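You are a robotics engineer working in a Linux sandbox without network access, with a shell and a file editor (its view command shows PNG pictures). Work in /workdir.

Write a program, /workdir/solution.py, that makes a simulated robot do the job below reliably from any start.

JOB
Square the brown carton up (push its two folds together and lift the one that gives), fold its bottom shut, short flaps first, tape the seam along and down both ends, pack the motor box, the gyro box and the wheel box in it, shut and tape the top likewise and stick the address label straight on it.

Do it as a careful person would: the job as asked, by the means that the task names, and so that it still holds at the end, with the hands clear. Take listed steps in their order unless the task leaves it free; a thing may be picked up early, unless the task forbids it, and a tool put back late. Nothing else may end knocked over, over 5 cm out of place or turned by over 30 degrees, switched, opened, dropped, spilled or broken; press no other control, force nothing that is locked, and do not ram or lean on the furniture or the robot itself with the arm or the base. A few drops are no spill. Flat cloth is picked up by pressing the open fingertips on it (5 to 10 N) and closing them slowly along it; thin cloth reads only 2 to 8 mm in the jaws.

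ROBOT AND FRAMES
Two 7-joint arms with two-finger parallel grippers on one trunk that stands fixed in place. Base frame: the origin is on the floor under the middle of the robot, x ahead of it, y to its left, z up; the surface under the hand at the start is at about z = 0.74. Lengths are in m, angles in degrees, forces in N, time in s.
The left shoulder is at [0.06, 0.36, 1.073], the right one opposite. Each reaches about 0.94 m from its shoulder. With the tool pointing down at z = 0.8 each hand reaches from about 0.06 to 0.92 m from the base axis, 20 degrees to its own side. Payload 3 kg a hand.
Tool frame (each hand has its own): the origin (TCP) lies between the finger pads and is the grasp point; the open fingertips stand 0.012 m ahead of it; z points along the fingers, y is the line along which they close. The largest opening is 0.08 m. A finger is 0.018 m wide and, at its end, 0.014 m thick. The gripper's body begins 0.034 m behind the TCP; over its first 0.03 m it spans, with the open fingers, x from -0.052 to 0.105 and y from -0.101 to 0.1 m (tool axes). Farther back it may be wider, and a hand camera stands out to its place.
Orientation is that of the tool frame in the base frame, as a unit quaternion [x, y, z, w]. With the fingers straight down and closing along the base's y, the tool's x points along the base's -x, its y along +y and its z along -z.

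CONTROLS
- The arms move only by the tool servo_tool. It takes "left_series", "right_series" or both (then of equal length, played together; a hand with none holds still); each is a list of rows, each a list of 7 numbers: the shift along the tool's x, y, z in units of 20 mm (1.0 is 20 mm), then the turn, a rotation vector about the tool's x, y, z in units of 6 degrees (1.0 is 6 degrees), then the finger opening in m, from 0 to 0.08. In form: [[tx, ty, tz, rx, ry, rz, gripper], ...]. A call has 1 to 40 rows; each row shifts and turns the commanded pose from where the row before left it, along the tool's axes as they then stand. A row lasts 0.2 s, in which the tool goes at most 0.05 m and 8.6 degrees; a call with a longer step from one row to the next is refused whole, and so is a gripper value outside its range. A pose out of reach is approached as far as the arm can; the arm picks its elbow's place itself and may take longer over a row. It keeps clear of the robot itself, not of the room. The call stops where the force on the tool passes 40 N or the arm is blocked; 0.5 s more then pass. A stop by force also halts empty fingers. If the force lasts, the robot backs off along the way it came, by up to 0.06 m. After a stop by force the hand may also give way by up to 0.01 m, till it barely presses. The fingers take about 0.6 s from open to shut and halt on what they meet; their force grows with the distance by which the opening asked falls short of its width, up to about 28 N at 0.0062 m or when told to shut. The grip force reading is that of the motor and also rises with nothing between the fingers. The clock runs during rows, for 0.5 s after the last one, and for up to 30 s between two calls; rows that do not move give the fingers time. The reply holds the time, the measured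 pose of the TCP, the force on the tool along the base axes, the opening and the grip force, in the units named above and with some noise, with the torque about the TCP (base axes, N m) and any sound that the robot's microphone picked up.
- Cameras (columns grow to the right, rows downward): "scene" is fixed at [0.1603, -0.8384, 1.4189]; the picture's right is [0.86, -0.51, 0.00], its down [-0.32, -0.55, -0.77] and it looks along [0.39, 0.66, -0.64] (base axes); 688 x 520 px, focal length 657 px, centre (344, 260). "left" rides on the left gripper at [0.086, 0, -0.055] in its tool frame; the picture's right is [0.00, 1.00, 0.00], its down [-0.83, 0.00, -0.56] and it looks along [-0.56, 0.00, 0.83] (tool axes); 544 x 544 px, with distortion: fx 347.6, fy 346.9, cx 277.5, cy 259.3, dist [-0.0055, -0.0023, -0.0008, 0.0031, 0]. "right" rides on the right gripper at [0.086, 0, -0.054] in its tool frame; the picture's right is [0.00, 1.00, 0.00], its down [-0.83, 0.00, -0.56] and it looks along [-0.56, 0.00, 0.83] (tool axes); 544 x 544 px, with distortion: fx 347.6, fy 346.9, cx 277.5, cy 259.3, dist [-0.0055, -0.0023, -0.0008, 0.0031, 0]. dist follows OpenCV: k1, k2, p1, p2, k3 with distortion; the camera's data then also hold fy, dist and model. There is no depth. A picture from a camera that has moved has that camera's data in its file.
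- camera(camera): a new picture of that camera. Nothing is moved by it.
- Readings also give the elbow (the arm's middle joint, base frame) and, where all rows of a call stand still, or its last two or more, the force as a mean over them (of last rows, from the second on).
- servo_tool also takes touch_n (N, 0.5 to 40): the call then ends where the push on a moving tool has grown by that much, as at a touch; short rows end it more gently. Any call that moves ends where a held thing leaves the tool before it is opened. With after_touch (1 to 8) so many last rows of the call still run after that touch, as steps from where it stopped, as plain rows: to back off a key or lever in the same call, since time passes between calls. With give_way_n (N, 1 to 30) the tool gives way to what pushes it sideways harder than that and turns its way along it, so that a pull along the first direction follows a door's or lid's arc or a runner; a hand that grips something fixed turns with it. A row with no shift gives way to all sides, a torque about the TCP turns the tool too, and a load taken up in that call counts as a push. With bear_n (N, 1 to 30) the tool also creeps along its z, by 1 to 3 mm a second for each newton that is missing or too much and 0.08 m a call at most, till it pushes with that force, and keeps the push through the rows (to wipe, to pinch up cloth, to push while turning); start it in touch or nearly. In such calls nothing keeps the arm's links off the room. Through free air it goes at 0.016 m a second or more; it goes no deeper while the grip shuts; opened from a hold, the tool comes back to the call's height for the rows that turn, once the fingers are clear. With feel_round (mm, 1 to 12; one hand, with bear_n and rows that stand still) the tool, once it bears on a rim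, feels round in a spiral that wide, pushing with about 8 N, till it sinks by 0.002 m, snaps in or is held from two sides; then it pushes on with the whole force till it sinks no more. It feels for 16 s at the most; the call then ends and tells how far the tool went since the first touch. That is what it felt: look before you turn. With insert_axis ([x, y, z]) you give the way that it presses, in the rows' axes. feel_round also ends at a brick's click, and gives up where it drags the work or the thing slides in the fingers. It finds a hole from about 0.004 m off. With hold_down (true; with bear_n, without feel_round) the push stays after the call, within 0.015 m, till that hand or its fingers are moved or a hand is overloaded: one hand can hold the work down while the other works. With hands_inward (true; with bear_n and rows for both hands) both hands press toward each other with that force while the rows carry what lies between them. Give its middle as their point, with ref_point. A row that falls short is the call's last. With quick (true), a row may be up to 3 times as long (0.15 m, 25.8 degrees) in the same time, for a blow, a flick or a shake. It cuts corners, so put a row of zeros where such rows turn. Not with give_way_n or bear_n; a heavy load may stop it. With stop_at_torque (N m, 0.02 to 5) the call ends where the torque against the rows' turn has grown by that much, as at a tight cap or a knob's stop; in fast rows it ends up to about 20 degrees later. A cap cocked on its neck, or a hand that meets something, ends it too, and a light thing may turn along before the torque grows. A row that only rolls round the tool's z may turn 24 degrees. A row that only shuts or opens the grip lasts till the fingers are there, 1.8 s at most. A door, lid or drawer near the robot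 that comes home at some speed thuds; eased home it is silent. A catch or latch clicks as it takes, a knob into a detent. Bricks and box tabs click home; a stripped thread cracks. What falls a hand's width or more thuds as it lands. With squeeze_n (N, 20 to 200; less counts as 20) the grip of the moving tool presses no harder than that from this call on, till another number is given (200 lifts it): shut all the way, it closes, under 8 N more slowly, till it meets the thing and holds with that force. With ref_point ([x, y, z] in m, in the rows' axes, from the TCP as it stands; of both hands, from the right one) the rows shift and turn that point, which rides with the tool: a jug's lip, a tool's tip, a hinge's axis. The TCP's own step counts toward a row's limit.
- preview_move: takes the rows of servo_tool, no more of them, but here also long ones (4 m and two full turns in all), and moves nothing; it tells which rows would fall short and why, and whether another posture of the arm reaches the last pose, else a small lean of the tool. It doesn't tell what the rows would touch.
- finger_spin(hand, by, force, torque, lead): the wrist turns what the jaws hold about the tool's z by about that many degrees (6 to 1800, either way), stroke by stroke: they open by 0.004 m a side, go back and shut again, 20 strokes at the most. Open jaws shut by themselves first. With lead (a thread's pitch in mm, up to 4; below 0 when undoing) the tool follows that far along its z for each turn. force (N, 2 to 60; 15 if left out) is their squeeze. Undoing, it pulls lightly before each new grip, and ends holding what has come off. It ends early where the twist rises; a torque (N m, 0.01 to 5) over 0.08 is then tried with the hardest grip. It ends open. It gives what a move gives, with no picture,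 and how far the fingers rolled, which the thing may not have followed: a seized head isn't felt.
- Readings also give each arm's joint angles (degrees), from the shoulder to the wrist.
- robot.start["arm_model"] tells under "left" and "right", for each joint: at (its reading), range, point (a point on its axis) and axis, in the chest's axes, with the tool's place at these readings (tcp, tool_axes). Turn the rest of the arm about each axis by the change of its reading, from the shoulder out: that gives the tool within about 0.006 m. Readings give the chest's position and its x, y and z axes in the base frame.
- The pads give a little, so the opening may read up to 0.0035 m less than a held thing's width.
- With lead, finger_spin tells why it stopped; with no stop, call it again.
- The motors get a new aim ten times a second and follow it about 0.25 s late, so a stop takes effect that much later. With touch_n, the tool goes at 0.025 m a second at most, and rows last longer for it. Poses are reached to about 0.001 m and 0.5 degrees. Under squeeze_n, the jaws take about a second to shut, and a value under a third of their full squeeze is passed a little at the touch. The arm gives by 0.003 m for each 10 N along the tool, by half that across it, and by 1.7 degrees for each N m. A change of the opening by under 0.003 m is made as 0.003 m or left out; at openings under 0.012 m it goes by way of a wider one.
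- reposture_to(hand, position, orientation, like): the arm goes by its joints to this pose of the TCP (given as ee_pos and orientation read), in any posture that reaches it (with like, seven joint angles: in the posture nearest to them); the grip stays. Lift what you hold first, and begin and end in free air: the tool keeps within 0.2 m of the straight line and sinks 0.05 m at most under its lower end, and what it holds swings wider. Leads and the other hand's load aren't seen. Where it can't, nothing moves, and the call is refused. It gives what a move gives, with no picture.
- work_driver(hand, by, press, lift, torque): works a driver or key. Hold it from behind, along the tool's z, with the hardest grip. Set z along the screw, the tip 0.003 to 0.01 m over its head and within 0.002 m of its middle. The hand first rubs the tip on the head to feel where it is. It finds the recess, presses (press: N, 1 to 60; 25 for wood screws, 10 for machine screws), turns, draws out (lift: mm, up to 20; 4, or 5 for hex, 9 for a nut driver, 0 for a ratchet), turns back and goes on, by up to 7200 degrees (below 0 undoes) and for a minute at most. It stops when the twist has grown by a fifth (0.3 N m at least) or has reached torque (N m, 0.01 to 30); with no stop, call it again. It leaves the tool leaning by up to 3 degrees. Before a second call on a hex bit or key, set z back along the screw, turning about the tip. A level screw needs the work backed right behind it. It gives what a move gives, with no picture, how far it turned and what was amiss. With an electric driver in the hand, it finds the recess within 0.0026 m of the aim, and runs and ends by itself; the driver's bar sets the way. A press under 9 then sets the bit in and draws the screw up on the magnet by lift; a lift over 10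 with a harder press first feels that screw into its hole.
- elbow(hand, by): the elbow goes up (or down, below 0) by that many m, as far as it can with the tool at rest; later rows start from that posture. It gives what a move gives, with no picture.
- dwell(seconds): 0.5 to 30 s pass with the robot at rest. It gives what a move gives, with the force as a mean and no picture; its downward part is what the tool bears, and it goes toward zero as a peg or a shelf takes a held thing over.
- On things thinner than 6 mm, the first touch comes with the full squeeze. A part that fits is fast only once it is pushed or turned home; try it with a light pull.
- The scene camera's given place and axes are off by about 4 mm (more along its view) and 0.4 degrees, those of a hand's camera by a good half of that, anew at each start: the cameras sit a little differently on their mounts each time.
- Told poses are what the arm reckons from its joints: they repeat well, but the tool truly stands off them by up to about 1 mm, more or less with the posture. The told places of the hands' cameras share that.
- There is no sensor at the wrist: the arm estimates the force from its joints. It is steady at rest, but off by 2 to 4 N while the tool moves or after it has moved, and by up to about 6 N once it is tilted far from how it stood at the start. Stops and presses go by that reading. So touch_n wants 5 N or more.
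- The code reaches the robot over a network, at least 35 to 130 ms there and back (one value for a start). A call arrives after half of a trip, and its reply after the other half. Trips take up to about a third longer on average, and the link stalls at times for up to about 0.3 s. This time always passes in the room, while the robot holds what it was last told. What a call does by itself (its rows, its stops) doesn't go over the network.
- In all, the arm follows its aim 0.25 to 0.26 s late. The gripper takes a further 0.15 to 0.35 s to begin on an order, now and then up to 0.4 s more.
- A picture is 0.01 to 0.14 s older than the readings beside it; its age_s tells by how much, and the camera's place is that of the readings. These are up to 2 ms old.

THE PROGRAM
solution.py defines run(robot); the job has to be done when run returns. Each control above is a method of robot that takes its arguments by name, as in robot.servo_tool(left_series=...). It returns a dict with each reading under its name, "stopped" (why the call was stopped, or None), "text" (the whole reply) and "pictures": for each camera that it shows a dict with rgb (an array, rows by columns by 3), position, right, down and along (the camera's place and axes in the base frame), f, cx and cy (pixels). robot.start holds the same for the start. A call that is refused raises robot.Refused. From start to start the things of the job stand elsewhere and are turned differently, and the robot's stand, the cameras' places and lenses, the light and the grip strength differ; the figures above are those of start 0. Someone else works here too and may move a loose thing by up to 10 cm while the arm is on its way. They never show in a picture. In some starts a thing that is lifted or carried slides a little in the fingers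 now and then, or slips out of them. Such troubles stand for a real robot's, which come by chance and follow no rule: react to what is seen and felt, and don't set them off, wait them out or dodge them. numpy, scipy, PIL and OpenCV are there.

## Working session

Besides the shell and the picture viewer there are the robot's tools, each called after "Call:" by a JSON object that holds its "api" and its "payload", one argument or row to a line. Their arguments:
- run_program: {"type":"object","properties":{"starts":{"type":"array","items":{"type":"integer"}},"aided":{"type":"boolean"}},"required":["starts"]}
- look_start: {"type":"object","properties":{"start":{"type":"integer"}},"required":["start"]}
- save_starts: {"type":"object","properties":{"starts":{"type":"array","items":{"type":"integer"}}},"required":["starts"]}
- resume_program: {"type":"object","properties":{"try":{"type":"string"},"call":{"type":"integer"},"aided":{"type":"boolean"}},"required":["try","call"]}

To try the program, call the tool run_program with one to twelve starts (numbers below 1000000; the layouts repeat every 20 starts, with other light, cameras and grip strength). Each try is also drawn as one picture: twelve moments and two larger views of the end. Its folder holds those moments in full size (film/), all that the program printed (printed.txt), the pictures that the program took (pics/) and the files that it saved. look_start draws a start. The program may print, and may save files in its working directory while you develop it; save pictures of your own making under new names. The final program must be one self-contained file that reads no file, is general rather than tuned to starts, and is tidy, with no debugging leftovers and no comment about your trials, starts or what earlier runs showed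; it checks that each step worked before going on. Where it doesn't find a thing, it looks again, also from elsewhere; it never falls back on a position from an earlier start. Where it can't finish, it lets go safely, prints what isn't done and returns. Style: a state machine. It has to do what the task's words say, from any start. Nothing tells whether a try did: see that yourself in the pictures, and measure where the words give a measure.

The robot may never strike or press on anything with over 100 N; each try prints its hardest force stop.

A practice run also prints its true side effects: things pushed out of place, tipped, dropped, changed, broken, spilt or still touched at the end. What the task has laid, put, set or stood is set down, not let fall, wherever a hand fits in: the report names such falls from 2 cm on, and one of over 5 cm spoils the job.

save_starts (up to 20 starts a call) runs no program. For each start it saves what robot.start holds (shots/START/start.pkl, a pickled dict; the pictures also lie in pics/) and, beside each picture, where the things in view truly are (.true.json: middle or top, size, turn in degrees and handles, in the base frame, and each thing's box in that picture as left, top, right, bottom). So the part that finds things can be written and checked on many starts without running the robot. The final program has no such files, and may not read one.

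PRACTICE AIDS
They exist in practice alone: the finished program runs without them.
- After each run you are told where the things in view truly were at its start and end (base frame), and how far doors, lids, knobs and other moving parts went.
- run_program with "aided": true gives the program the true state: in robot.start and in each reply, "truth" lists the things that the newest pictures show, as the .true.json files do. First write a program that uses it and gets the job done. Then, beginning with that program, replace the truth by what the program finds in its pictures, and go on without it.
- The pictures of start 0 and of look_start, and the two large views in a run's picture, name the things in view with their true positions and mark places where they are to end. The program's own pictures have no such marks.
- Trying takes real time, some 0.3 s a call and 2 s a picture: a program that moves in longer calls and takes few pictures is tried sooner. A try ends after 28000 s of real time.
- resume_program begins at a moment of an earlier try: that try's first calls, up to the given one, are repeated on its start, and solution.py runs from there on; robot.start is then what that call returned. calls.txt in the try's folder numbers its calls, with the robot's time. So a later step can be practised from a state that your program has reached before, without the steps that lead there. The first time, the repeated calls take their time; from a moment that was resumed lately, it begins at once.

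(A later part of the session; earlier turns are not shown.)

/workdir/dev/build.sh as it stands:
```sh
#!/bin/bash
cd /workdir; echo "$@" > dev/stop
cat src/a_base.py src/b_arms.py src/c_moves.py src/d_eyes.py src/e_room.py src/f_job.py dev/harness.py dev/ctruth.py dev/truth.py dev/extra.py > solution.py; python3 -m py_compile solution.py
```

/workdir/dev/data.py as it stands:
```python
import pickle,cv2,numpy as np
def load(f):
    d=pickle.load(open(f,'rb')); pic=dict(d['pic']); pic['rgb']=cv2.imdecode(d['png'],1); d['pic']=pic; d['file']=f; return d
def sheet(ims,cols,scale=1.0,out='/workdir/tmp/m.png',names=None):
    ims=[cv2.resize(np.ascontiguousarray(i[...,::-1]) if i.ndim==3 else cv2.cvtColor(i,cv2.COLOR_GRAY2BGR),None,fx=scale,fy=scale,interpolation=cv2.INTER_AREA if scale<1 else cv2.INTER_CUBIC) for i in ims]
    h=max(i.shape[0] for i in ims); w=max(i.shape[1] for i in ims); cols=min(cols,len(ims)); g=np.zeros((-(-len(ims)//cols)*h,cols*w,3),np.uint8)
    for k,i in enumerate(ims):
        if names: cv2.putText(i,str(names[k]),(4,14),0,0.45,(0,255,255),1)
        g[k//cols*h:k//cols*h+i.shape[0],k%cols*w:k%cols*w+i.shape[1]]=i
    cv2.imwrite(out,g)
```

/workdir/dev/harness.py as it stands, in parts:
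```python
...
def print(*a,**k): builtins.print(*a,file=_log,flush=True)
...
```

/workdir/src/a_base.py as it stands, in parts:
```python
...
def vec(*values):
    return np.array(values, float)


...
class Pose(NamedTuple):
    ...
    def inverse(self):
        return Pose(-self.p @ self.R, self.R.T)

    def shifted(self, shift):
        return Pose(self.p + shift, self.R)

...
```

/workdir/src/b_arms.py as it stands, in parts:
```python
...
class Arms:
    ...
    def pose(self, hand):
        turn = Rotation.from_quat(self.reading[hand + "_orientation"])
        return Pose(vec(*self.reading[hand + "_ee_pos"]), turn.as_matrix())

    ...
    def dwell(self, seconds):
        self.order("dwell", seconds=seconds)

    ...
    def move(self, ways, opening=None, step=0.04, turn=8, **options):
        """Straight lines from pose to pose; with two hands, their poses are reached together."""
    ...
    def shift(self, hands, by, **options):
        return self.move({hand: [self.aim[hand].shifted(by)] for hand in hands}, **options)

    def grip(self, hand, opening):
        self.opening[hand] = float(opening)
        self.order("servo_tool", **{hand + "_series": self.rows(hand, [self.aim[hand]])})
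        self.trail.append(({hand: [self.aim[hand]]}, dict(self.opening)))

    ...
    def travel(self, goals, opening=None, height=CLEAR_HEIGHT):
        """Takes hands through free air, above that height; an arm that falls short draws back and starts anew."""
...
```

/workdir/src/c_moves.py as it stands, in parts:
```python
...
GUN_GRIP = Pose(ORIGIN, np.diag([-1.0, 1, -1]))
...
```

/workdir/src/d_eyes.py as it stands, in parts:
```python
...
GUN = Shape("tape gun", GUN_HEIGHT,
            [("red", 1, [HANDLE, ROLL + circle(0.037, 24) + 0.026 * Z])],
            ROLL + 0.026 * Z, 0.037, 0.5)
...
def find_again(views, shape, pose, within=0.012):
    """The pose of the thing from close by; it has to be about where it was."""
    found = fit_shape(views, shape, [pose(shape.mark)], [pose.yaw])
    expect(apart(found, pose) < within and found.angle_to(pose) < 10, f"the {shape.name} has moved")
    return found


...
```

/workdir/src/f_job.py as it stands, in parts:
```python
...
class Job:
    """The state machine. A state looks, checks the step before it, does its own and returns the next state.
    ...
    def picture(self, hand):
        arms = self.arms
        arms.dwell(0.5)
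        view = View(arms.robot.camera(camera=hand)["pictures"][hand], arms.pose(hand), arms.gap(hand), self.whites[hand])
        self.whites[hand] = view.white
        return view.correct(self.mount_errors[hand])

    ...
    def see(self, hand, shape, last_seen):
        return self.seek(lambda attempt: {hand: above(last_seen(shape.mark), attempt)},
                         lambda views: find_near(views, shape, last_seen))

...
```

```bash
cd /workdir; cat dev/ctruth.py dev/truth.py; cat dev/env.py dev/brief.py dev/from.sh dev/show.py; ls runs | tail -40; df -h . | tail -1
```

```text
def middle(T):
    for a,b in(('C','C back wall'),('C left wall','C right wall')):
        if a in T and b in T: return (vec(*T[a]['centre'])+vec(*T[b]['centre']))/2
def true_tube(T): return place(*middle(T)[:2],ON_SIDE,T['C']['yaw']),90-T['C left wall']['now']
def true_carton(T,guess):
    c=middle(T)
    yaw=T['C']['yaw'] if 'C' in T else heading(vec(*T['C left wall']['centre'])-vec(*T['C right wall']['centre']))
    P=place(*c[:2],guess.p[2],guess.yaw+wrap(yaw-guess.yaw,180)); flaps=dict(far=0,near=0,left=0,right=0)
    for n,t in T.items():
        if n.endswith('flap'):
            q=P.inverse()(t['centre'])
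            if ('bottom' in n)==(guess.p[2]>0.82): flaps[('left' if q[1]>0 else 'right') if n.split()[1] in('front','back') else ('far' if q[0]>0 else 'near')]=t['now']
    return P,flaps
def perr(P,T,period=360):
    d=T.inverse()(P.p)*1e3; return '%5.1f %5.1f %5.1f'%(d[0],d[1],wrap(P.yaw-T.yaw,period))

SPY=[None]; QUAL=[0]
_fit=fit
def fit(*a):
    r=_fit(*a); QUAL[0]=r[1]; return r
def _wrap(name,report):
    f=globals()[name]
    def g(*a,**k):
        try: r=f(*a,**k)
        except Trouble as e: print('   %d %s: %s q%.2f'%(SPY[0].n,name,e,QUAL[0])); raise
        T={}
        for v in a[0]: T.update(getattr(v,'T',{}))
        print('   %d %s'%(SPY[0].n,report(r,T,*a)))
        return r
    globals()[name]=g
def _shape(P,T,views,shape,*a):
    n=shape.name; e=''
    try:
        if n=='carton': t=T['C']; Q=place(*t['centre'][:2],TABLE,t['yaw'])@place(0.069,0,0)
        elif n=='tape gun': t=T['red tape gun']; Q=place(*t['centre'][:2],GUN_HEIGHT,t['yaw'])@place(-0.0523,-0.0173,0)
        elif n=='label feeder': t=T['address label']; Q=place(*t['centre'][:2],0.815,t['yaw']+90)@place(0.038,0,0)
        elif n=='label': t=T['address label']; Q=place(*t['centre'][:2],0.833,t['yaw']+90)
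        else: t=T[n]; Q=place(*t['centre'],t['yaw'])
        e='err '+perr(P,Q,shape.period)
    except KeyError: pass
    q=agreement(views,[(c,w,[P(p) for p in ps]) for c,w,ps in shape.layers])
    return '%s at %.3f %.3f %.0f %s q%.2f'%(n,*P.p[:2],P.yaw,e,q[0]/max(q[1],1))
def _tube(r,T,*a):
    e=''
    try: Q,sh=true_tube(T); e='err %s (%.1f)'%(perr(r[0],Q),sh)
    except Exception: pass
    return 'tube at %.3f %.3f %.0f shear %.1f %s q%.2f'%(*r[0].p[:2],r[0].yaw,r[1],e,QUAL[0])
def _carton(r,T,*a):
    e=''; fs=lambda d:' '.join('%.0f'%x for x in d.values())
    try: Q,fl=true_carton(T,r[0]); e='(%s) err %s sh %s'%(fs(fl),perr(r[0],Q),T.get('C left wall',{}).get('now'))
    except Exception: pass
    return 'carton at %.3f %.3f %.0f flaps %s %s q%.2f'%(*r[0].p[:2],r[0].yaw,fs(r[1]),e,QUAL[0])
_wrap('fit_shape',_shape); _wrap('find_tube',_tube); _wrap('find_carton',_carton); _wrap('is_taped',lambda r,*a:'taped %s'%r)
_picture=Job.picture
def picture(self,hand):
    v=_picture(self,hand); v.T=self.robot.last; g=v.T.get('red tape gun')
    if g and hand==RIGHT and self.arms.holds(RIGHT):
        a,b=1e3*v.hand.inverse()(g['centre'])-vec(-52,17,0),1e3*v.hand.inverse()(g['handles'][0])-vec(42,0,0)
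        if max(np.abs(a).max(),np.abs(b).max())>2.5: print('   gun in hand',np.round(a),np.round(b))
    return v
Job.picture=picture
_go=Roller.go
def go(self,*st):
    _go(self,*st); A=self.arms
    if VERB: print('   roller',A.robot.n,np.round(vec(*self.station)*[1e3,1e3,1]),'give',np.round(1e3*self.give(),1),'off %.1f %.1f'%(1e3*self.shift,1e3*self.slid),np.round(vec(*A.reading['right_ft_force'])@self.carton.R),A.gap(RIGHT))
Roller.go=go
_leave=Roller.leave
def leave(self): print('   roller skew %.0f shift %.1f slid %.1f gap %.1f'%(self.skew,1e3*self.shift,1e3*self.slid,1e3*self.arms.gap(RIGHT))); _leave(self)
Roller.leave=leave
_cc=Job.check_clamp
def cc(self):
    if self.arms.squeeze()<0.005: print('   squeeze %.1f'%(1e3*self.arms.squeeze()))
    _cc(self)
Job.check_clamp=cc
VERB=False
def run(robot):
    job=Job(Spy(robot)); job.robot=job.arms.robot; SPY[0]=job.robot; job.robot.job=job; state=resume(job); first=state is not None; state=state or job.survey
    stop=open('/workdir/dev/stop').read().split()
    try:
        while state:
            if not first: mark(job,state.__name__)
            if state.__name__ in stop and not first: break
            first=False; n=sum(job.troubles.values())
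            state=job.step(state)
            if sum(job.troubles.values())>n:
                peek(job,'scene','left','right'); joints(job)
                if 'trouble' in stop: break
        else: job.let_go()
    except Exception as e: print('FAIL',traceback.format_exc()[-700:])
    print('end',job.robot.n,job.arms.reading['time_s'],'not done:',[s for s in STEPS if s not in job.done])
_fih=find_slip
def find_slip(view,name,body,w):
    r=_fih(view,name,body,w); e=''
    if name in view.T: e='true %s tilt %s'%(np.round(1e3*(view.hand.inverse()(view.T[name]['centre'])-body.mean(0)),1),view.T[name].get('tilt'))
    if name!='red' or r.angle_to(twist(Z,0))>1.2: print('   in hand',name,np.round(1e3*(r(body)-body).mean(0),1),round(r.angle_to(twist(Z,0)),1),'q%.2f'%QUAL[0],e)
    return r
import sys,glob,os; sys.path.insert(0,'/workdir/dev')
exec(''.join(open('/workdir/src/'+f).read() for f in ('a_base.py','b_arms.py','c_moves.py','d_eyes.py','e_room.py')))
from data import load,sheet
from lay import truth
exec(open('/workdir/dev/scene.py').read())
np.set_printoptions(suppress=True,precision=3,linewidth=200)
def files(s,pat='survey'): return sorted(glob.glob('/workdir/runs/04[678]_start%d/data/*%s*.pkl'%(20+s,pat)))
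def view(d):
    if isinstance(d,str): d=load(d)
    p=d['pic']; H=Pose(*d['hand']) if 'hand' in d else Pose(vec(*p['position']),np.column_stack([p[a] for a in('right','down','along')]))@CAMERA.inverse()
    v=View(p,H,d.get('gap',0.08),d.get('white')); v.rgb=p['rgb']; v.T=d['T']; v.cam=d['cam']; return v
def views(s,pat='survey'):
    E={h:find_mount_error([view(f) for f in files(s)+files(s,'near') if f.endswith(h+'.pkl')]) for h in HANDS}
    return [v.correct(E[v.cam]) for v in [view(f) for f in files(s,pat) if 'scene' not in f]]
exec(open('/workdir/dev/ctruth.py').read())
def overlay(v,parts):
    im=v.rgb.astype(np.uint8).copy()
    for p in parts: cv2.polylines(im,[cv2.convexHull(v.pixels(p).astype(np.int32))],True,(0,255,0),1)
    return im
def rviews(run,n):
    """views of the pictures with call numbers n"""
    out=[]
    for k in n:
        f,=glob.glob('/workdir/runs/%s/data/%03d_*.pkl'%(run,k)); d=load(f); v=view(d)
        if d.get('err') is not None: v.correct(d['err'])
        v.carton=Pose(*d['carton']) if d.get('carton') else None; out.append(v)
    return out
import pickle
def unplain(o):
    if type(o) is tuple and len(o)==3 and isinstance(o[0],str):
        if o[0]=='__pose__': return Pose(o[1],o[2])
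        if o[0]=='__obj__': x=object.__new__(globals()[o[1]]); x.__dict__.update(unplain(o[2])); return x
    if isinstance(o,dict): return {k:unplain(v) for k,v in o.items()}
    if type(o) in(list,tuple): return type(o)(unplain(v) for v in o)
    return o
def ck(run,n): return unplain(pickle.load(open(glob.glob('/workdir/runs/%s/ck_%03d_*.pkl'%(run,n))[0],'rb'))['job'])
import sys,glob,re
for d in sorted(glob.glob('/workdir/runs/%s*'%sys.argv[1])):
    print('####',d.split('/')[-1]); state=''
    try: L=open(d+'/log.txt').read().split('\n')
    except OSError: continue
    for l in L:
        if l.startswith('=='): state=l[3:]; continue
        m=re.search(r'err +(\S+) +(\S+) +(\S+)',l)
        if m:
            if max(abs(float(m[1])),abs(float(m[2])))<6 and abs(float(m[3]))<3: continue
        elif re.match(r' +\d+ (tape gun|carton|tube|label|\w+ box).* at ',l) or 'taped True' in l or re.match(r' +[lr] \[',l) or not l: continue
        if re.search(r"SOUND.*\['(rip, )*snap(, rip)*'\]",l): continue
        m=re.search(r'roller skew (\S+) shift (\S+) slid (\S+)',l)
        if m and abs(float(m[2])-4)<7 and abs(float(m[3]))<6: continue
        m=re.search(r'in hand \w+ box \[ *(\S+) +\S+ +(\S+) *\] (\S+)',l)
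        if m and abs(float(m[1]))<4.5 and float(m[3])<5: continue
        m=re.search(r'in hand red .*\] (\S+)',l)
        if m and float(m[1])<2.6: continue
        if state: print(' ['+state+']'); state=''
        print(l[:int(sys.argv[2]) if len(sys.argv)>2 else 170])
#!/bin/bash
# usage: from.sh run state [exclude]
for D in /workdir/runs/$1*; do echo "#### $(basename $D)"; sed -n "/== $2/,\$p" $D/log.txt | grep -Ev '^ +(File|\^|~|try|return|raise|self\.|state|arms\.)|^$|^FAIL' | grep -Ev "${3:-^zzz}" | sed 's/(the readings are.*//; s/approached as far as the arm can//;s/(1 is at the shoulder)//' | cut -c1-170; done
import sys,glob; sys.path.insert(0,'/workdir/dev')
from data import load,sheet
run,cols,scale=sys.argv[1],int(sys.argv[2]),float(sys.argv[3]); fs=[]
for a in sys.argv[4:]:
    r=run
    if ':' in a: r,a=a.split(':')
    fs+=sorted(glob.glob('/workdir/runs/%s*/data/%s*.pkl'%(r,('%03d_'%int(a)) if a.isdigit() else '*'+a)))
sheet([load(f)['pic']['rgb'] for f in fs],cols,scale,names=[f.split('/')[-3][-2:]+' '+f.split('/')[-1][:-4] for f in fs])
061_start29
062_start40
062_start41
062_start42
062_start43
063_start41
064_start41
065_start40
065_start42
065_start43
065_start44
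066_start44
067_start42
068_start44
069_start44
070_start44
071_start44
072_start44
073_start42
074_start40
074_start42
074_start43
074_start44
075_start40
075_start42
075_start43
075_start44
076_start42
076_start43
077_start43
078_start45
078_start46
078_start47
078_start48
078_start49
078_start50
078_start51
078_start52
079_start51
080_start51
/dev/vda        252G  4.0G   78G   5% /
```

```bash
cd /workdir; tail -30 runs/080_start51/log.txt | cut -c1-200; python3 dev/brief.py 078 150
```

```text
   roller 193 [96. 60. 15.] give [ 0.2  0.  -0.5] off 0.0 0.0 [ 2.  0. -4.] 0.0218 swivel 0.2 tip 0.8 slid 1.0 riprip
   roller 195 [92. 60. 15.] give [ 0.5  0.3 -0.2] off 0.0 0.0 [ 3.  1. -4.] 0.0218 swivel 0.3 tip 0.7 slid 1.2 riprip
   roller 197 [88. 60. 15.] give [ 0.3 -0.2  0.2] off 0.0 0.0 [ 2.  1. -2.] 0.0218 swivel 0.3 tip 0.9 slid 0.7 riprip
   roller 199 [86. 53. 15.] give [-1.6  0.3  4.1] off 0.0 0.0 [3. 1. 6.] 0.0218 swivel 0.3 tip 0.3 slid 0.6 ripriprip
   roller 201 [24. 53. 15.] give [-2.5  0.2  3.7] off 0.0 0.0 [4. 2. 5.] 0.0218 swivel -0.2 tip 0.4 slid 1.1 priprip, rip
   roller 206 [-30.  54. -10.] give [1.4 1.3 3.4] off 0.0 0.0 [ 3.  1. 10.] 0.0218 swivel 0.3 tip -0.1 slid 1.3  riprip, rip
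   roller 208 [-74.  52. -38.] give [4.5 1.3 4.7] off 0.0 0.0 [4. 1. 7.] 0.022 swivel 0.9 tip 0.1 slid 1.8 prip, riprip
   roller 210 [-87.  52. -46.] give [4.4 1.2 4.2] off 0.0 0.0 [4. 1. 6.] 0.0221 swivel 0.7 tip 0.8 slid 2.2 p, ripriprip
   roller 213 [-96.  52. -50.] give [-1.   1.   1.4] off 0.0 0.0 [-1.  2.  1.] 0.0217 swivel -0.9 tip 0.8 slid 1.2 p, ripriprip
   roller 216 [-106.   56.  -55.] give [-0.7 -0.1 -2.8] off 0.0 0.0 [10.  1. -3.] 0.0225 swivel -1.6 tip 0.4 slid 1.8 p, ripriprip
   roller 219 [-112.   48.  -55.] give [-1.9 -1.1 -3.3] off 0.0 0.0 [9. 1. 1.] 0.0245 swivel -7.9 tip 2.1 slid -0.3 p, ripriprip
   roller 222 [-110.   40.  -55.] give [-1.3 -0.7 -2.8] off 0.0 0.0 [5. 1. 1.] 0.0246 swivel -8.4 tip 2.2 slid -1.1 p, ripriprip
   roller 225 [-105.   34.  -55.] give [-0.2 -0.6 -1.3] off 0.0 0.0 [-0.  1. -2.] 0.0246 swivel -8.1 tip 2.6 slid -0.4 p, ripriprip
   roller 228 [-105.   33.  -55.] give [ 1.  -0.4 -0.7] off 6.0 0.0 [ 1.  1. -2.] 0.0245 swivel -7.9 tip 2.5 slid 0.0 p, ripriprip
   roller 231 [-105.   32.  -55.] give [0.5 0.7 0.1] off 12.1 0.0 [ 1.  1. -2.] 0.0245 swivel -8.0 tip 2.4 slid -0.8 p, ripriprip
   roller 234 [-105.   30.  -55.] give [ 0.7  0.7 -0.3] off 18.2 0.0 [-1.  1. -2.] 0.0245 swivel -7.9 tip 2.5 slid -0.8 p, ripriprip
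   roller 237 [-105.   28.  -55.] give [-3.7  0.6 -4. ] off 24.3 0.0 [-4.  2. -3.] 0.0245 swivel -8.0 tip 2.5 slid -0.4 ripripriprip
   roller 240 [-105.   27.  -55.] give [-4.3  1.  -3.8] off 26.4 0.0 [-5.  2. -2.] 0.0246 swivel -8.4 tip 2.4 slid -0.9 ripripriprip
   roller 243 [-105.   25.  -55.] give [-4.8  1.4 -3.6] off 27.9 0.0 [-5.  2. -1.] 0.0249 swivel -9.1 tip 2.5 slid -1.3 ripripriprip
   roller skew 3 shift 27.9 slid 0.0 gap 24.9
   roller 246 [-132.   25.  -55.] give [ 1.1 -0.2  0.2] off 27.9 0.0 [ 1.  2. -2.] 0.0245 swivel -7.9 tip 2.9 slid -1.5 ripripriprip
   roller 249 [-132.   96.  -33.] give [ 1.2  0.  -0.1] off 27.9 0.0 [ 1.  2. -3.] 0.0224 swivel -1.9 tip 3.0 slid -1.8 ripripriprip
   SOUND 251 ['snap']
   roller 252 [-95. 126.   0.] give [ 1.8  1.  -0.3] off 27.9 0.0 [ 1.  1. -3.] 0.0218 swivel -0.1 tip 2.0 slid -2.4 ipripripsnap
tape: the roller did not find the carton
  257 t=406  l[0.477 -0.134 0.914] F[-1 4 18] g79.9 j4=124| r[0.571 -0.343 1.173] F[0 3 -2] g21.8 j4=106|  bbf=90.2 fbf=90.4 lbf=94.3 lw=87.1 rbf=90.8 | C [0.487, -0.121, 0.853] yaw -164.0 tilt 90
      l [  5  30  42 124 -19   7 -18] elbow [0.27 0.29 1.31]
      r [-53  19  36 106  62 114  56] elbow [ 0.2  -0.46  1.35]
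== put_gun_back call 258 t=407
end 258 407.2 not done: ['tape the bottom', 'pack the motor box', 'pack the gyro box', 'pack the wheel box', 'fold the top shut', 'tape the top', 'stick the label on']
#### 078_start45
 [survey call 1 t=1]
   11 fit_shape: the motor box was not found q0.03
survey: the motor box was not found
  14 t=10  l[0.626 0.060 1.155] F[-0 -2 -2] g80.0 j4=69| r[0.627 -0.340 1.155] F[-0 3 0] g80.0 j4=90|  lw=2 | C [0.524, -0.073, 0.742] yaw -90.0 tilt 
 [survey call 15 t=13]
   25 fit_shape: the motor box was not found q0.09
survey: the motor box was not found
  28 t=22  l[0.626 0.110 1.155] F[-0 -2 -1] g80.0 j4=76| r[0.626 -0.290 1.155] F[-0 1 0] g80.0 j4=89|  lw=2 | C [0.524, -0.073, 0.742] yaw -90.0 tilt 
 [survey call 29 t=24]
   39 motor box at 0.412 0.073 77 err   0.5   9.8   0.8 q0.17
   39 gyro box at 0.381 0.204 56 err  -0.0   5.5   5.0 q0.56
 [place_flat call 55 t=65]
   61 carton at 0.530 -0.144 -86 err   2.4   5.7   3.7 q0.88
 [place_flat call 66 t=80]
   72 carton at 0.484 -0.186 -104 err   9.2   6.6   4.6 q0.89
 [tape call 202 t=376]
   gun in hand [ 5. -1. 21.] [ -3.  -0. -15.]
   in hand red [ -3.7  -3.5 -15.7] 26.6 q0.77 
tape: the tape gun has tipped in the fingers
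  209 t=385  l[0.460 -0.158 0.913] F[-3 -1 18] g59.8 j4=120| r[0.705 -0.092 1.144] F[4 1 -1] g21.8 j4=85|  bbf=90.4 btf=1.9 fbf=90.4 lbf=92.2 lw=87.1 
 [put_gun_back call 210 t=386]
   gun in hand [ 5. -0. 21.] [ -3.   0. -16.]
   in hand red [ -4.3  -3.7 -16.7] 28.6 q0.76 
 [check_tape call 220 t=410]
   230 taped False
   235 taped False
   240 taped False
check_tape: the tape does not hold the seam from end to end
  243 t=431  l[0.614 0.005 1.082] F[-0 -0 -3] g79.8 j4=90| r[0.426 -0.288 1.082] F[1 1 -0] g80.0 j4=158|  bbf=53.1 fbf=53.2 lbf=92.2 lw=87.1 rbf=90.6 
 [take_gun call 257 t=459]
   STOP 266 stopped in row 3 (right hand): the held thing left the tool; the commanded pose is now the measured one
take_gun: a thing has slipped out of the fingers
  269 t=474  l[0.461 -0.158 0.916] F[-1 1 5] g60.1 j4=120| r[0.507 -0.444 0.819] F[2 2 1] g0.0 j4=146|  bbf=86.7 btf=1.8 fbf=87.2 lbf=92.2 lw=87.1 rbf
 [tape call 280 t=489]
   gun in hand [ 4. -0. 22.] [ -4.  -0. -16.]
   in hand red [ -4.4  -3.9 -16.9] 29.0 q0.76 
tape: the tape gun has tipped in the fingers
  287 t=497  l[0.461 -0.159 0.916] F[-1 0 6] g59.8 j4=120| r[0.709 -0.099 1.145] F[2 1 -2] g21.8 j4=85|  bbf=87 btf=1.8 fbf=87.5 lbf=92.2 lw=87.1 rbf=
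 [put_gun_back call 288 t=499]
   gun in hand [ 5.  0. 22.] [ -4.   0. -17.]
   in hand red [ -4.7  -4.1 -17.5] 30.0 q0.76 
   NOTE 293 ['right hand out of reach, approached as far as the arm can: row 5 (row 5: joint 6 at its end (1 is at the shoulder); short by 0.008 m and
put_gun_back: the right hand fell short
  296 t=509  l[0.461 -0.159 0.916] F[-1 -2 5] g59.8 j4=120| r[0.494 -0.457 0.784] F[1 1 -4] g22.1 j4=157|  bbf=87 btf=1.7 fbf=87.5 rbf=90.5 rw=87.1 | 
 [check_tape call 305 t=530]
   315 taped False
   320 taped False
   325 taped False
check_tape: the tape does not hold the seam from end to end
  328 t=550  l[0.616 0.003 1.079] F[-3 -0 -2] g79.8 j4=90| r[0.426 -0.289 1.082] F[0 3 -1] g80.0 j4=158|  bbf=53.2 fbf=53.2 lbf=92.1 lw=87.1 rbf=90.5 
 [tape call 352 t=596]
   gun in hand [ 4. -0. 21.] [ -4.  -0. -15.]
   in hand red [ -3.6  -3.5 -15.5] 26.2 q0.77 
tape: the tape gun has tipped in the fingers
  359 t=605  l[0.461 -0.160 0.913] F[-6 -2 23] g60.3 j4=120| r[0.709 -0.103 1.143] F[3 1 -1] g21.8 j4=86|  bbf=90.4 btf=2.5 fbf=90.4 lbf=92.1 lw=87.1 
 [check_tape call 367 t=622]
   377 taped False
   382 taped False
   387 taped False
check_tape: the tape does not hold the seam from end to end
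  390 t=642  l[0.623 0.001 1.079] F[0 -2 -2] g79.8 j4=87| r[0.424 -0.286 1.081] F[1 2 2] g80.0 j4=158|  bbf=53.2 fbf=53.2 lbf=92.1 lw=87.1 rbf=90.6 | 
 [tape call 414 t=686]
   gun in hand [ 3. -0. 22.] [ -6.  -0. -17.]
   in hand red [ -4.6  -4.  -17.4] 29.8 q0.73 
tape: the tape gun has tipped in the fingers
  421 t=694  l[0.463 -0.159 0.913] F[-7 -2 22] g59.8 j4=120| r[0.713 -0.108 1.142] F[3 1 -2] g21.8 j4=87|  bbf=90.4 btf=2 fbf=90.4 lbf=92.1 lw=87.1 rb
end 425 712.1 not done: ['tape the bottom', 'pack the motor box', 'pack the gyro box', 'pack the wheel box', 'fold the top shut', 'tape the top', 'sti
#### 078_start46
 [pack call 285 t=565]
   in hand wheel box [2.5 0.  7.7] 14.6 q0.65 true [ 2.2 -0.1  7.3] tilt 15
 [tape call 365 t=736]
   roller skew 1 shift 12.2 slid 1.9 gap 23.0
tape: the roller did not find the carton
  396 t=791  l[0.497 -0.118 0.847] F[-1 5 20] g79.9 j4=118| r[0.575 -0.331 1.107] F[2 -0 -3] g22.0 j4=109|  btf=90.2 fbf=90 ftf=90.3 ltf=90 lw=88.5 rt
 [put_gun_back call 397 t=792]
   gun in hand [-2.  1.  1.] [-3.  0. -2.]
 [check_label call 453 t=905]
end 463 924.3 not done: []
#### 078_start47
 [make_room call 14 t=16]
   STOP 18 stopped in row 4 (left hand): the force on the tool passed its limit at 40 N (the readings are from after the stop); the commanded pose is 
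make_room: a move was stopped in row 4 (left hand): the force on the tool passed its limit at 40 N
  21 t=26  l[0.514 0.189 0.784] F[-0 0 1] g54.0 j4=139| r[0.440 -0.520 1.080] F[1 -1 -0] g80.0 j4=142|  lw=2 | C [0.477, -0.15, 0.742] yaw -34.0 tilt 
 [survey call 22 t=28]
   32 label feeder at 0.654 0.167 -0 err -12.4   2.6   5.9 q0.62
   32 motor box at 0.395 0.091 64 err   0.1  -4.1  -4.3 q0.20
 [tape call 172 t=344]
   gun in hand [ 0.  1. -2.] [-0.  0. -3.]
 [pack call 272 t=554]
pack: the gyro box was missed
  292 t=581  l[0.386 0.201 0.829] F[-2 2 1] g62.1 j4=162| r[0.441 -0.519 1.079] F[2 -1 1] g80.0 j4=142|  btf=-48.5 fbf=90.3 ftf=-48.3 lbf=89.9 lw=87.1
 [pack call 293 t=583]
   302 fit_shape: the gyro box was not found q-0.65
 [take_label call 448 t=898]
   452 label feeder at 0.646 0.168 -0 err -20.6   2.9   5.7 q0.64
   455 label feeder at 0.662 0.168 0 err  -4.1   4.7   6.3 q0.77
take_label: the label feeder has moved
  458 t=912  l[0.532 0.168 0.866] F[1 1 0] g59.5 j4=142| r[0.440 -0.520 1.080] F[1 -2 1] g80.0 j4=142|  btf=90.1 fbf=90.1 ftf=90.3 ltf=89.9 lw=88.5 rt
 [take_label call 459 t=914]
   463 label feeder at 0.642 0.168 0 err -24.4   2.8   6.3 q0.64
   466 label feeder at 0.665 0.168 -0 err  -1.3   5.1   5.7 q0.77
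take_label: the label feeder has moved
  469 t=929  l[0.528 0.169 0.866] F[0 1 0] g59.5 j4=142| r[0.440 -0.520 1.080] F[0 -2 1] g80.0 j4=142|  btf=90.1 fbf=90.1 ftf=90.3 ltf=89.9 lw=88.5 rt
 [take_label call 470 t=931]
   474 label feeder at 0.645 0.169 1 err -20.9   3.5   6.5 q0.61
   477 label feeder at 0.662 0.169 0 err  -4.3   5.1   6.0 q0.77
take_label: the label feeder has moved
  480 t=945  l[0.532 0.169 0.866] F[-0 3 1] g59.5 j4=142| r[0.440 -0.520 1.080] F[0 -1 -0] g80.0 j4=142|  btf=90.1 fbf=90.1 ftf=90.3 ltf=89.9 lw=88.5 
 [take_label call 481 t=947]
   485 label feeder at 0.643 0.169 1 err -23.6   3.2   7.1 q0.62
   488 label feeder at 0.662 0.169 -0 err  -3.9   5.2   5.9 q0.76
take_label: the label feeder has moved
  491 t=962  l[0.530 0.167 0.866] F[-0 2 0] g59.5 j4=142| r[0.440 -0.519 1.080] F[-0 -1 1] g80.0 j4=142|  btf=90.1 fbf=90.1 ftf=90.3 ltf=89.9 lw=88.5 
end 492 967.0 not done: ['stick the label on']
#### 078_start48
 [place_flat call 27 t=45]
   33 carton at 0.571 -0.241 -91 err   0.3   7.6   3.3 q0.87
 [tape call 163 t=338]
   gun in hand [ 3.  0. -2.] [ 2. -0. -2.]
 [check_label call 450 t=940]
end 460 960.1 not done: []
#### 078_start49
 [place_flat call 28 t=43]
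   34 carton at 0.403 -0.121 -79 err  -7.8   4.0   3.1 q0.87
 [tape call 164 t=346]
   gun in hand [-0.  1.  6.] [-2.  0. -7.]
   in hand red [-0.4  0.9 -5.1] 8.4 q0.84 
   roller skew 3 shift 13.4 slid 2.2 gap 23.7
tape: the roller did not find the carton
  196 t=403  l[0.499 -0.001 0.914] F[-4 0 17] g80.1 j4=133| r[0.582 -0.214 1.175] F[-3 2 -7] g21.9 j4=109|  bbf=90.2 fbf=90.5 lbf=95 lw=87.1 rbf=91.1 
 [put_gun_back call 197 t=405]
   gun in hand [-1.  0. 12.] [ -5.  -1. -11.]
   in hand red [-1.3 -0.1 -9.4] 15.5 q0.86 
 [pack call 294 t=608]
   STOP 310 stopped in row 8 (left hand): the held thing left the tool; the commanded pose is now the measured one
   SOUND 310 ['thud']
pack: a thing has slipped out of the fingers
  313 t=634  l[0.473 0.061 1.000] F[1 -0 0] g0.0 j4=132| r[0.440 -0.520 1.080] F[0 2 -3] g79.8 j4=142| thud  btf=-47.9 fbf=90.3 ftf=-48.6 lw=87.1 rbf=
 [hold_shut call 370 t=772]
   375 carton at 0.489 -0.063 9 flaps 70 58 28 48 (88 84 -64 49) err   2.7  22.1 -11.8 sh 87.1 q0.80
hold_shut: the flaps are not held shut
  385 t=799  l[0.431 -0.076 0.842] F[-3 4 15] g59.7 j4=122| r[0.527 -0.171 1.006] F[-3 1 -2] g80.1 j4=132|  bbf=90.1 btf=85.9 fbf=90.1 ftf=-72.3 lbf=8
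 [hold_shut call 386 t=801]
   391 carton at 0.490 -0.064 9 flaps 74 60 24 48 (89 84 -64 50) err   2.0  21.7 -10.5 sh 87.1 q0.79
hold_shut: a long flap stayed up
  394 t=808  l[0.535 0.030 1.002] F[1 1 -1] g79.8 j4=120| r[0.453 -0.201 1.002] F[-0 0 -1] g80.1 j4=152|  btf=50.3 fbf=90.1 ftf=-63.8 lbf=89.7 ltf=84.
 [fold_long_flaps call 395 t=810]
   400 carton at 0.490 -0.066 9 flaps 76 62 20 46 (89 84 -64 50) err   1.2  19.8 -10.9 sh 87.1 q0.78
 [hold_shut call 411 t=852]
   416 carton at 0.489 -0.055 6 flaps 76 60 26 46 (89 84 -64 51) err   1.9  23.5 -12.9 sh 87.1 q0.78
hold_shut: the flaps are not held shut
  426 t=879  l[0.430 -0.064 0.842] F[-3 6 16] g60.0 j4=123| r[0.521 -0.165 1.007] F[0 0 -2] g79.8 j4=133|  bbf=90 btf=52.7 fbf=90 ftf=-79.7 lbf=89.7 l
 [hold_shut call 427 t=882]
   432 carton at 0.490 -0.061 9 flaps 76 62 24 48 (89 84 -64 51) err   1.0  20.8 -10.6 sh 87.1 q0.79
hold_shut: a long flap stayed up
  435 t=889  l[0.537 0.033 1.002] F[-1 1 -2] g79.8 j4=120| r[0.453 -0.196 1.002] F[1 -2 -3] g79.8 j4=152|  btf=50.6 fbf=90 ftf=-63.8 lbf=89.7 ltf=84.4
end 438 898.8 not done: ['fold the top shut', 'tape the top', 'stick the label on']
#### 078_start50
 [place_flat call 27 t=44]
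   33 carton at 0.523 -0.215 -94 err  -3.0  -5.6   5.8 q0.90
 [place_flat call 38 t=63]
   44 carton at 0.480 -0.188 -50 err   8.5  -3.2   4.7 q0.90
 [place_flat call 49 t=78]
   55 carton at 0.471 -0.186 -37 err   8.2  -1.7   4.5 q0.90
 [place_flat call 60 t=93]
   66 carton at 0.467 -0.185 -31 err   7.7  -1.3   4.2 q0.89
 [place_tube call 94 t=164]
   99 find_tube: the carton was not found q0.74
   104 find_tube: the carton was not found q0.72
   109 find_tube: the carton was not found q0.74
place_tube: the carton was not found
  112 t=181  l[0.367 -0.035 1.049] F[-1 2 0] g79.9 j4=142| r[0.509 -0.285 1.047] F[-1 0 1] g79.9 j4=133|  lw=52 | C [0.351, -0.092, 0.742] yaw -39.0 t
 [survey call 113 t=183]
   123 fit_shape: the carton was not found q0.67
survey: the carton was not found
  126 t=195  l[0.625 0.110 1.155] F[-1 2 0] g79.9 j4=77| r[0.626 -0.289 1.153] F[0 2 2] g79.9 j4=90|  rw=52
 [survey call 127 t=196]
   137 fit_shape: the carton was not found q0.65
survey: the carton was not found
  140 t=206  l[0.609 0.019 1.155] F[-1 1 0] g79.9 j4=68| r[0.626 -0.390 1.153] F[2 2 1] g79.9 j4=90|  rw=52
 [survey call 141 t=207]
   151 fit_shape: the carton was not found q0.66
survey: the carton was not found
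  154 t=216  l[0.624 0.060 1.155] F[-1 2 -0] g79.9 j4=70| r[0.626 -0.339 1.153] F[1 0 1] g79.9 j4=90|  rw=52
 [survey call 155 t=218]
   165 fit_shape: the carton was not found q0.67
survey: the carton was not found
  168 t=227  l[0.625 0.110 1.154] F[1 2 1] g79.9 j4=77| r[0.626 -0.289 1.153] F[-0 2 1] g79.9 j4=89|  rw=52
end 170 232.3 not done: ['square the carton up', 'fold the bottom shut', 'tape the bottom', 'pack the motor box', 'pack the gyro box', 'pack the wheel
#### 078_start51
 [place_flat call 27 t=40]
   33 carton at 0.431 -0.191 -90 err   0.3   6.8  -0.1 q0.88
 [place_flat call 38 t=55]
   44 carton at 0.449 -0.167 -68 err   0.0  -2.8   4.3 q0.90
 [tape call 175 t=343]
   roller skew 3 shift -10.9 slid 0.0 gap 23.2
tape: the roller did not find the carton
  192 t=371  l[0.445 -0.209 0.913] F[-3 0 20] g59.9 j4=112| r[0.508 -0.304 1.173] F[0 2 -1] g21.8 j4=121|  bbf=90.4 fbf=90.5 lbf=94.3 lw=87.1 rbf=91 |
 [check_tape call 203 t=392]
   213 taped False
   218 taped False
   223 taped False
check_tape: the tape does not hold the seam from end to end
  226 t=411  l[0.593 -0.036 1.082] F[0 1 -1] g79.9 j4=92| r[0.417 -0.337 1.082] F[-1 -0 -1] g79.9 j4=158|  bbf=53.1 fbf=53.2 lbf=94.3 lw=87.1 rbf=91 |
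 [tape call 250 t=454]
   roller skew 3 shift 19.0 slid 0.0 gap 23.8
tape: the roller did not find the carton
  280 t=507  l[0.479 -0.134 0.914] F[-1 1 16] g79.9 j4=124| r[0.564 -0.345 1.173] F[1 3 -3] g21.8 j4=108|  bbf=90.3 fbf=90.4 lbf=94.2 lw=87.1 rbf=90.8
 [put_gun_back call 281 t=508]
   gun in hand [ 1.  1. 15.] [ -2.   1. -11.]
   in hand red [-1.4  0.1 -9.7] 16.1 q0.86 
 [pack call 330 t=624]
   340 motor box at 0.657 -0.086 49 err  -0.7   3.9  -4.9 q0.59
 [pack call 380 t=704]
   in hand wheel box [5.6 0.  5.5] 0.5 q0.57 true [-0.   0.3  3.7] tilt 8
 [tape call 459 t=877]
   roller skew 1 shift 14.4 slid 0.0 gap 23.1
   STOP 487 stopped in row 5 (right hand): the held thing left the tool; the commanded pose is now the measured one
   SOUND 487 ['thud']
tape: a thing has slipped out of the fingers
  490 t=932  l[0.480 -0.141 0.848] F[1 1 1] g79.9 j4=117| r[0.562 -0.351 1.106] F[1 2 1] g0.0 j4=109| thud  btf=90.2 fbf=90 ftf=90.3 ltf=90 lw=88.5 rt
 [check_label call 540 t=1038]
end 550 1058.4 not done: []
#### 078_start52
 [survey call 1 t=1]
   11 motor box at 0.372 0.037 134 err   3.4   0.1   3.5 q0.16
 [place_flat call 15 t=18]
   21 carton at 0.401 -0.218 -91 err   0.2   4.8   3.4 q0.87
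 [tape call 152 t=315]
   gun in hand [ 3.  0. 18.] [ -3.  -0. -16.]
   in hand red [ -2.5   2.4 -13. ] 21.8 q0.82 
tape: the tape gun has tipped in the fingers
  159 t=324  l[0.470 -0.189 0.913] F[-3 1 18] g59.7 j4=114| r[0.719 -0.130 1.144] F[2 -4 -6] g22.0 j4=84|  bbf=90.5 fbf=90.4 lbf=91.3 lw=87.1 rbf=94.8
 [put_gun_back call 160 t=325]
   gun in hand [ 3.  0. 18.] [ -4.  -0. -16.]
   in hand red [ -3.2   2.8 -14.6] 24.7 q0.80 
 [check_tape call 170 t=349]
   180 taped False
   185 taped False
   190 taped False
check_tape: the tape does not hold the seam from end to end
  193 t=368  l[0.629 -0.028 1.082] F[1 1 -1] g80.0 j4=82| r[0.433 -0.318 1.082] F[-1 -4 -1] g80.0 j4=157|  bbf=53.2 fbf=53.2 lbf=90.2 lw=87.1 rbf=94.8
 [tape call 217 t=411]
   gun in hand [ 4.  0. 22.] [ -5.  -0. -16.]
   in hand red [ -3.1   2.6 -14.3] 24.1 q0.77 
tape: the tape gun has tipped in the fingers
  224 t=419  l[0.471 -0.190 0.913] F[-3 2 18] g60.0 j4=114| r[0.721 -0.133 1.144] F[-1 -3 -5] g22.0 j4=84|  bbf=90.5 fbf=90.4 lbf=91.3 lw=87.1 rbf=94.
 [put_gun_back call 225 t=421]
   gun in hand [ 4. -0. 23.] [ -5.  -0. -16.]
   in hand red [ -5.    2.4 -18. ] 31.0 q0.62 
   NOTE 230 ['right hand out of reach, approached as far as the arm can: row 3 (row 3: joint 6 at its end (1 is at the shoulder); short by 0.003 m and
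put_gun_back: the right hand fell short
  233 t=430  l[0.471 -0.190 0.913] F[-4 2 19] g60.0 j4=114| r[0.502 -0.486 0.794] F[-1 -3 -4] g22.0 j4=156|  bbf=90.5 fbf=90.4 rbf=94.7 rw=87.2 | C [0
 [check_tape call 242 t=454]
   252 taped False
   257 taped False
   262 taped False
check_tape: the tape does not hold the seam from end to end
  265 t=474  l[0.632 -0.029 1.081] F[2 1 0] g80.0 j4=81| r[0.435 -0.318 1.081] F[2 -4 -2] g80.0 j4=157|  bbf=53.2 fbf=53.2 lbf=90.5 lw=87.1 rbf=94.7 |
 [tape call 289 t=517]
   gun in hand [ 4. -0. 24.] [ -5.   0. -16.]
   in hand red [ -3.6   2.8 -15.4] 26.2 q0.72 
tape: the tape gun has tipped in the fingers
  296 t=526  l[0.474 -0.188 0.914] F[-4 2 20] g60.0 j4=114| r[0.724 -0.136 1.145] F[0 -3 -5] g22.0 j4=84|  bbf=90.5 fbf=90.4 lbf=91.1 lw=87.1 rbf=94.7
 [check_tape call 304 t=543]
   314 taped False
   319 taped False
   324 taped False
check_tape: the tape does not hold the seam from end to end
  327 t=563  l[0.637 -0.030 1.081] F[-0 1 -1] g80.0 j4=78| r[0.434 -0.315 1.081] F[-1 -2 -0] g80.0 j4=157|  bbf=53.2 fbf=53.2 lbf=90.6 lw=87.1 rbf=94.
 [tape call 351 t=606]
   gun in hand [ 4.  0. 22.] [ -5.  -0. -17.]
   in hand red [ -3.4   2.8 -15.1] 25.5 q0.71 
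tape: the tape gun has tipped in the fingers
  358 t=614  l[0.476 -0.188 0.913] F[-5 1 21] g60.3 j4=114| r[0.727 -0.138 1.143] F[-0 -4 -8] g22.0 j4=84|  bbf=90.5 fbf=90.4 lbf=91.2 lw=87.1 rbf=94.
end 362 632.3 not done: ['tape the bottom', 'pack the motor box', 'pack the gyro box', 'pack the wheel box', 'fold the top shut', 'tape the top', 'sti
```

```bash
cd /workdir; ls runs/078_start45/data | grep -E "take_gun|tape_" | head; python3 dev/show.py 078_start45 3 0.9 196 199 206; grep -n "finger_force" -r runs/078_start45/calls.txt | head -3; head -c 1500 runs/078_start45/calls.txt; ls runs/078_start45
```

```text
195_take_gun_right.pkl
198_take_gun_right.pkl
206_tape_right.pkl
223_check_tape_left.pkl
225_check_tape_right.pkl
228_check_tape_left.pkl
230_check_tape_right.pkl
233_check_tape_left.pkl
235_check_tape_right.pkl
238_check_tape_left.pkl
1 1.1 s dwell
2 3.5 s servo_tool
3 4.6 s dwell
4 4.8 s camera
5 5.9 s dwell
6 6.0 s camera
7 8.1 s servo_tool
8 9.2 s dwell
9 9.3 s camera
10 10.4 s dwell
11 10.7 s camera
12 11.5 s camera
13 11.6 s camera
14 11.7 s camera
15 12.9 s dwell
16 14.8 s servo_tool
17 16.0 s dwell
18 16.1 s camera
19 17.2 s dwell
20 17.4 s camera
21 19.4 s servo_tool
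22 20.5 s dwell
23 20.6 s camera
24 21.7 s dwell
25 21.8 s camera
26 22.7 s camera
27 22.8 s camera
28 23.0 s camera
29 24.1 s dwell
30 26.3 s servo_tool
31 27.4 s dwell
32 27.5 s camera
33 28.6 s dwell
34 28.8 s camera
35 30.8 s servo_tool
36 31.9 s dwell
37 32.0 s camera
38 33.1 s dwell
39 33.2 s camera
40 37.2 s servo_tool
41 38.3 s dwell
42 45.8 s servo_tool
43 47.0 s dwell
44 47.1 s camera
45 48.6 s servo_tool
46 49.8 s servo_tool
47 52.0 s servo_tool
48 53.2 s servo_tool
49 57.3 s servo_tool
50 58.4 s dwell
51 58.5 s camera
52 59.7 s dwell
53 62.7 s servo_tool
54 64.0 s reposture_to
55 65.1 s dwell
56 67.9 s servo_tool
57 69.0 s dwell
58 69.1 s camera
59 72.3 s servo_tool
60 73.5 s dwell
61 73.6 s camera
62 75.1 s servo_tool
63 76.3 s servo_tool
64 78.2 s servo_tool
65 79.4 s servo_tool
66 80.5 s dwell
67 83.1 s servo_tool
68 84.3 s dwell
69 84.4 s camera
70 87.6 s servo_tool
71 88.7 s dwell
72 88.9 s camera
73 90.4 s servo_tool
74 91.6 s servo_tool
75 92.6 s servo_tool
76 93.8 s servo_tool
77 95.0 s dwell
78 97.4 s servo_tool
79 98.5 s dwell
80 98.6 s camera
81 100.7 s dwell
82 106.1 s servo_tool
83 107.2 s dwell
84 107.3 s camecalls.txt
ck_001_survey.pkl
ck_015_survey.pkl
ck_029_survey.pkl
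ck_041_make_room.pkl
ck_052_make_room.pkl
ck_055_place_flat.pkl
ck_066_place_flat.pkl
ck_077_place_flat.pkl
ck_081_square_up.pkl
ck_100_place_tube.pkl
ck_116_place_tube.pkl
ck_122_stand_up.pkl
ck_136_turn_to_bench.pkl
ck_149_turn_to_bench.pkl
ck_155_fold_short_flaps.pkl
ck_165_fold_long_flaps.pkl
ck_179_hold_shut.pkl
ck_192_take_gun.pkl
ck_202_tape.pkl
ck_210_put_gun_back.pkl
ck_220_check_tape.pkl
ck_244_hold_shut.pkl
ck_257_take_gun.pkl
ck_270_take_gun.pkl
ck_280_tape.pkl
ck_288_put_gun_back.pkl
ck_297_put_gun_back.pkl
ck_305_check_tape.pkl
ck_329_hold_shut.pkl
ck_342_take_gun.pkl
ck_352_tape.pkl
ck_360_put_gun_back.pkl
ck_367_check_tape.pkl
ck_391_hold_shut.pkl
ck_404_take_gun.pkl
ck_414_tape.pkl
data
film
film.png
log.txt
pics
printed.txt
solution.py
```

View /workdir/tmp/m.png

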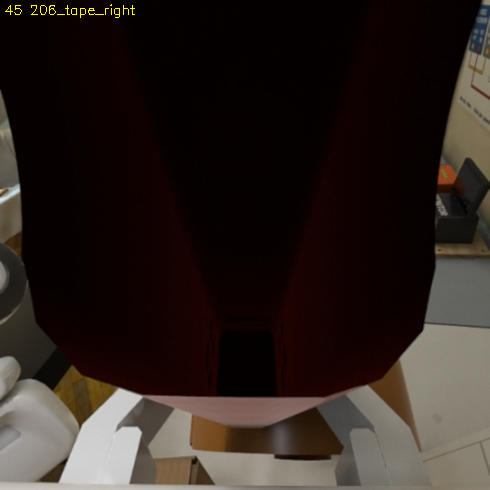

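```bash
cd /workdir; python3 dev/show.py 078_start45 2 1.3 195 198
```

```text
(no output)
```

View /workdir/tmp/m.png

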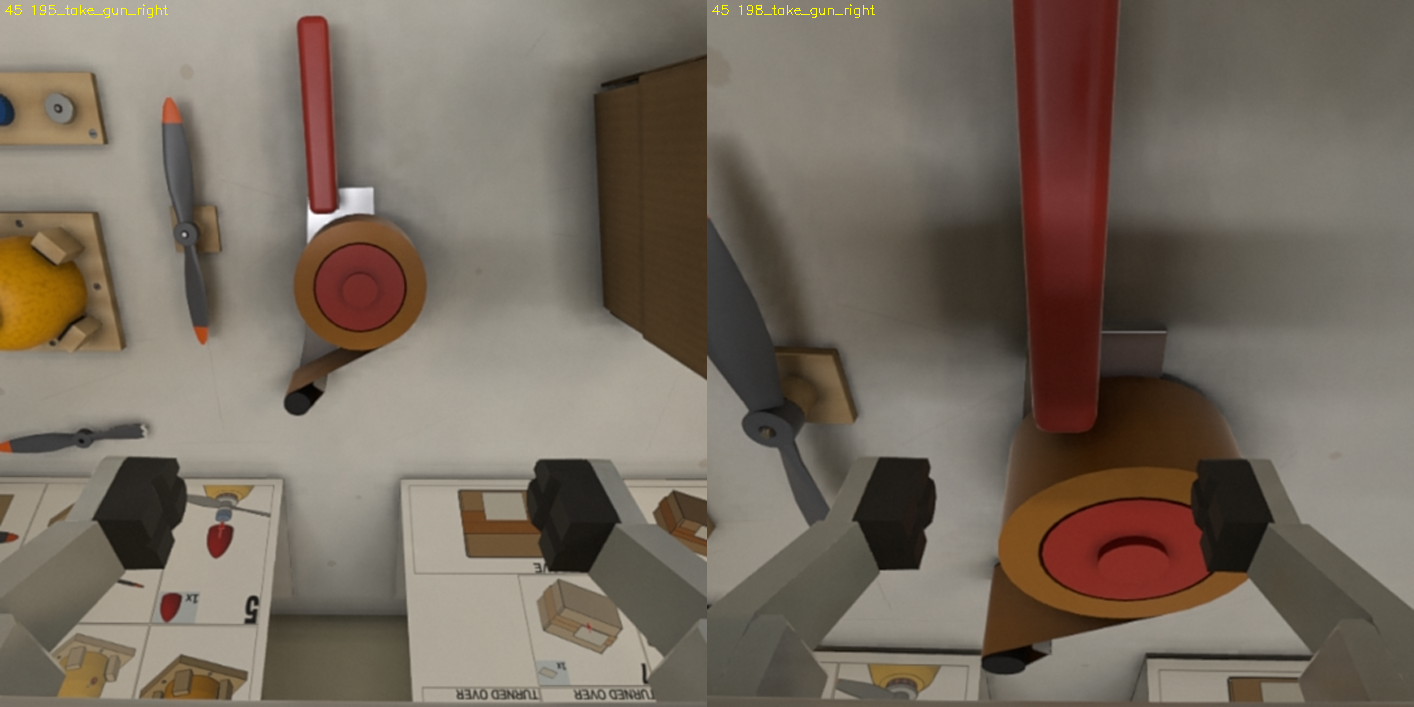

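```bash
cd /workdir; cp dev/extra.py dev/extra_roller.py; cat > dev/extra.py <<'E'

def gunstate(A):
    A.robot.keep=False; T=[t for t in A.robot.camera(camera='right').get('truth',[]) if t['name']=='red tape gun']; A.robot.keep=True
    if not T: return 'unseen'
    g=T[0]; H=A.pose(RIGHT); a,b=H.inverse()(g['centre']),H.inverse()(g['handles'][0]); d=a-b
    sw=math.degrees(math.atan2(d[1],-d[0])-math.atan2(0.0173,0.0943)); tip=math.degrees(math.atan2(d[2],-d[0]))
    return 'swivel %.1f tip %.1f slid %.1f'%(sw,tip,1e3*((a+b)/2)[0]+5)
def take_gun(self):
    arms, room = self.arms, self.room
    room.gun = self.see(RIGHT, GUN, room.gun)
    for g in (0.019,0.013,0.007,0.0):
        arms.travel({RIGHT: (room.gun @ GUN_GRIP).shifted(0.07 * Z)}, opening=0.05,height=0)
        room.gun = find_again([self.picture(RIGHT)], GUN, room.gun)
        H=room.gun@GUN_GRIP.shifted(g*X)
        arms.move({RIGHT: [H.shifted(0.04*Z),H]}, step=0.01)
        print('down',np.round(vec(*arms.reading['right_ft_force']),1))
        arms.grip(RIGHT, 0); arms.dwell(1); f0=vec(*arms.reading['right_ft_force']); t0=vec(*arms.reading['right_ft_torque'])
        arms.shift([RIGHT], 0.04 * Z, step=0.01); arms.dwell(2)
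        L=arms.reading
        print(g,gunstate(arms),L['right_finger_force'],L['right_finger_gap'],np.round(vec(*L['right_ft_force'])-f0,1),np.round(vec(*L['right_ft_torque'])-t0,2))
        arms.shift([RIGHT], 0.15 * Z, step=0.048); arms.shift([RIGHT], -0.15 * Z, step=0.048); print('    fast',gunstate(arms))
        arms.move({RIGHT: [H]}, step=0.007); arms.grip(RIGHT,0.05)
    return None
Job.take_gun=take_gun
E
dev/build.sh; grep -h "== take_gun" runs/078_start52/log.txt runs/078_start49/log.txt
```

```text
== take_gun call 142 t=300
== take_gun call 207 t=395
== take_gun call 279 t=502
== take_gun call 341 t=590
== take_gun call 154 t=329
```

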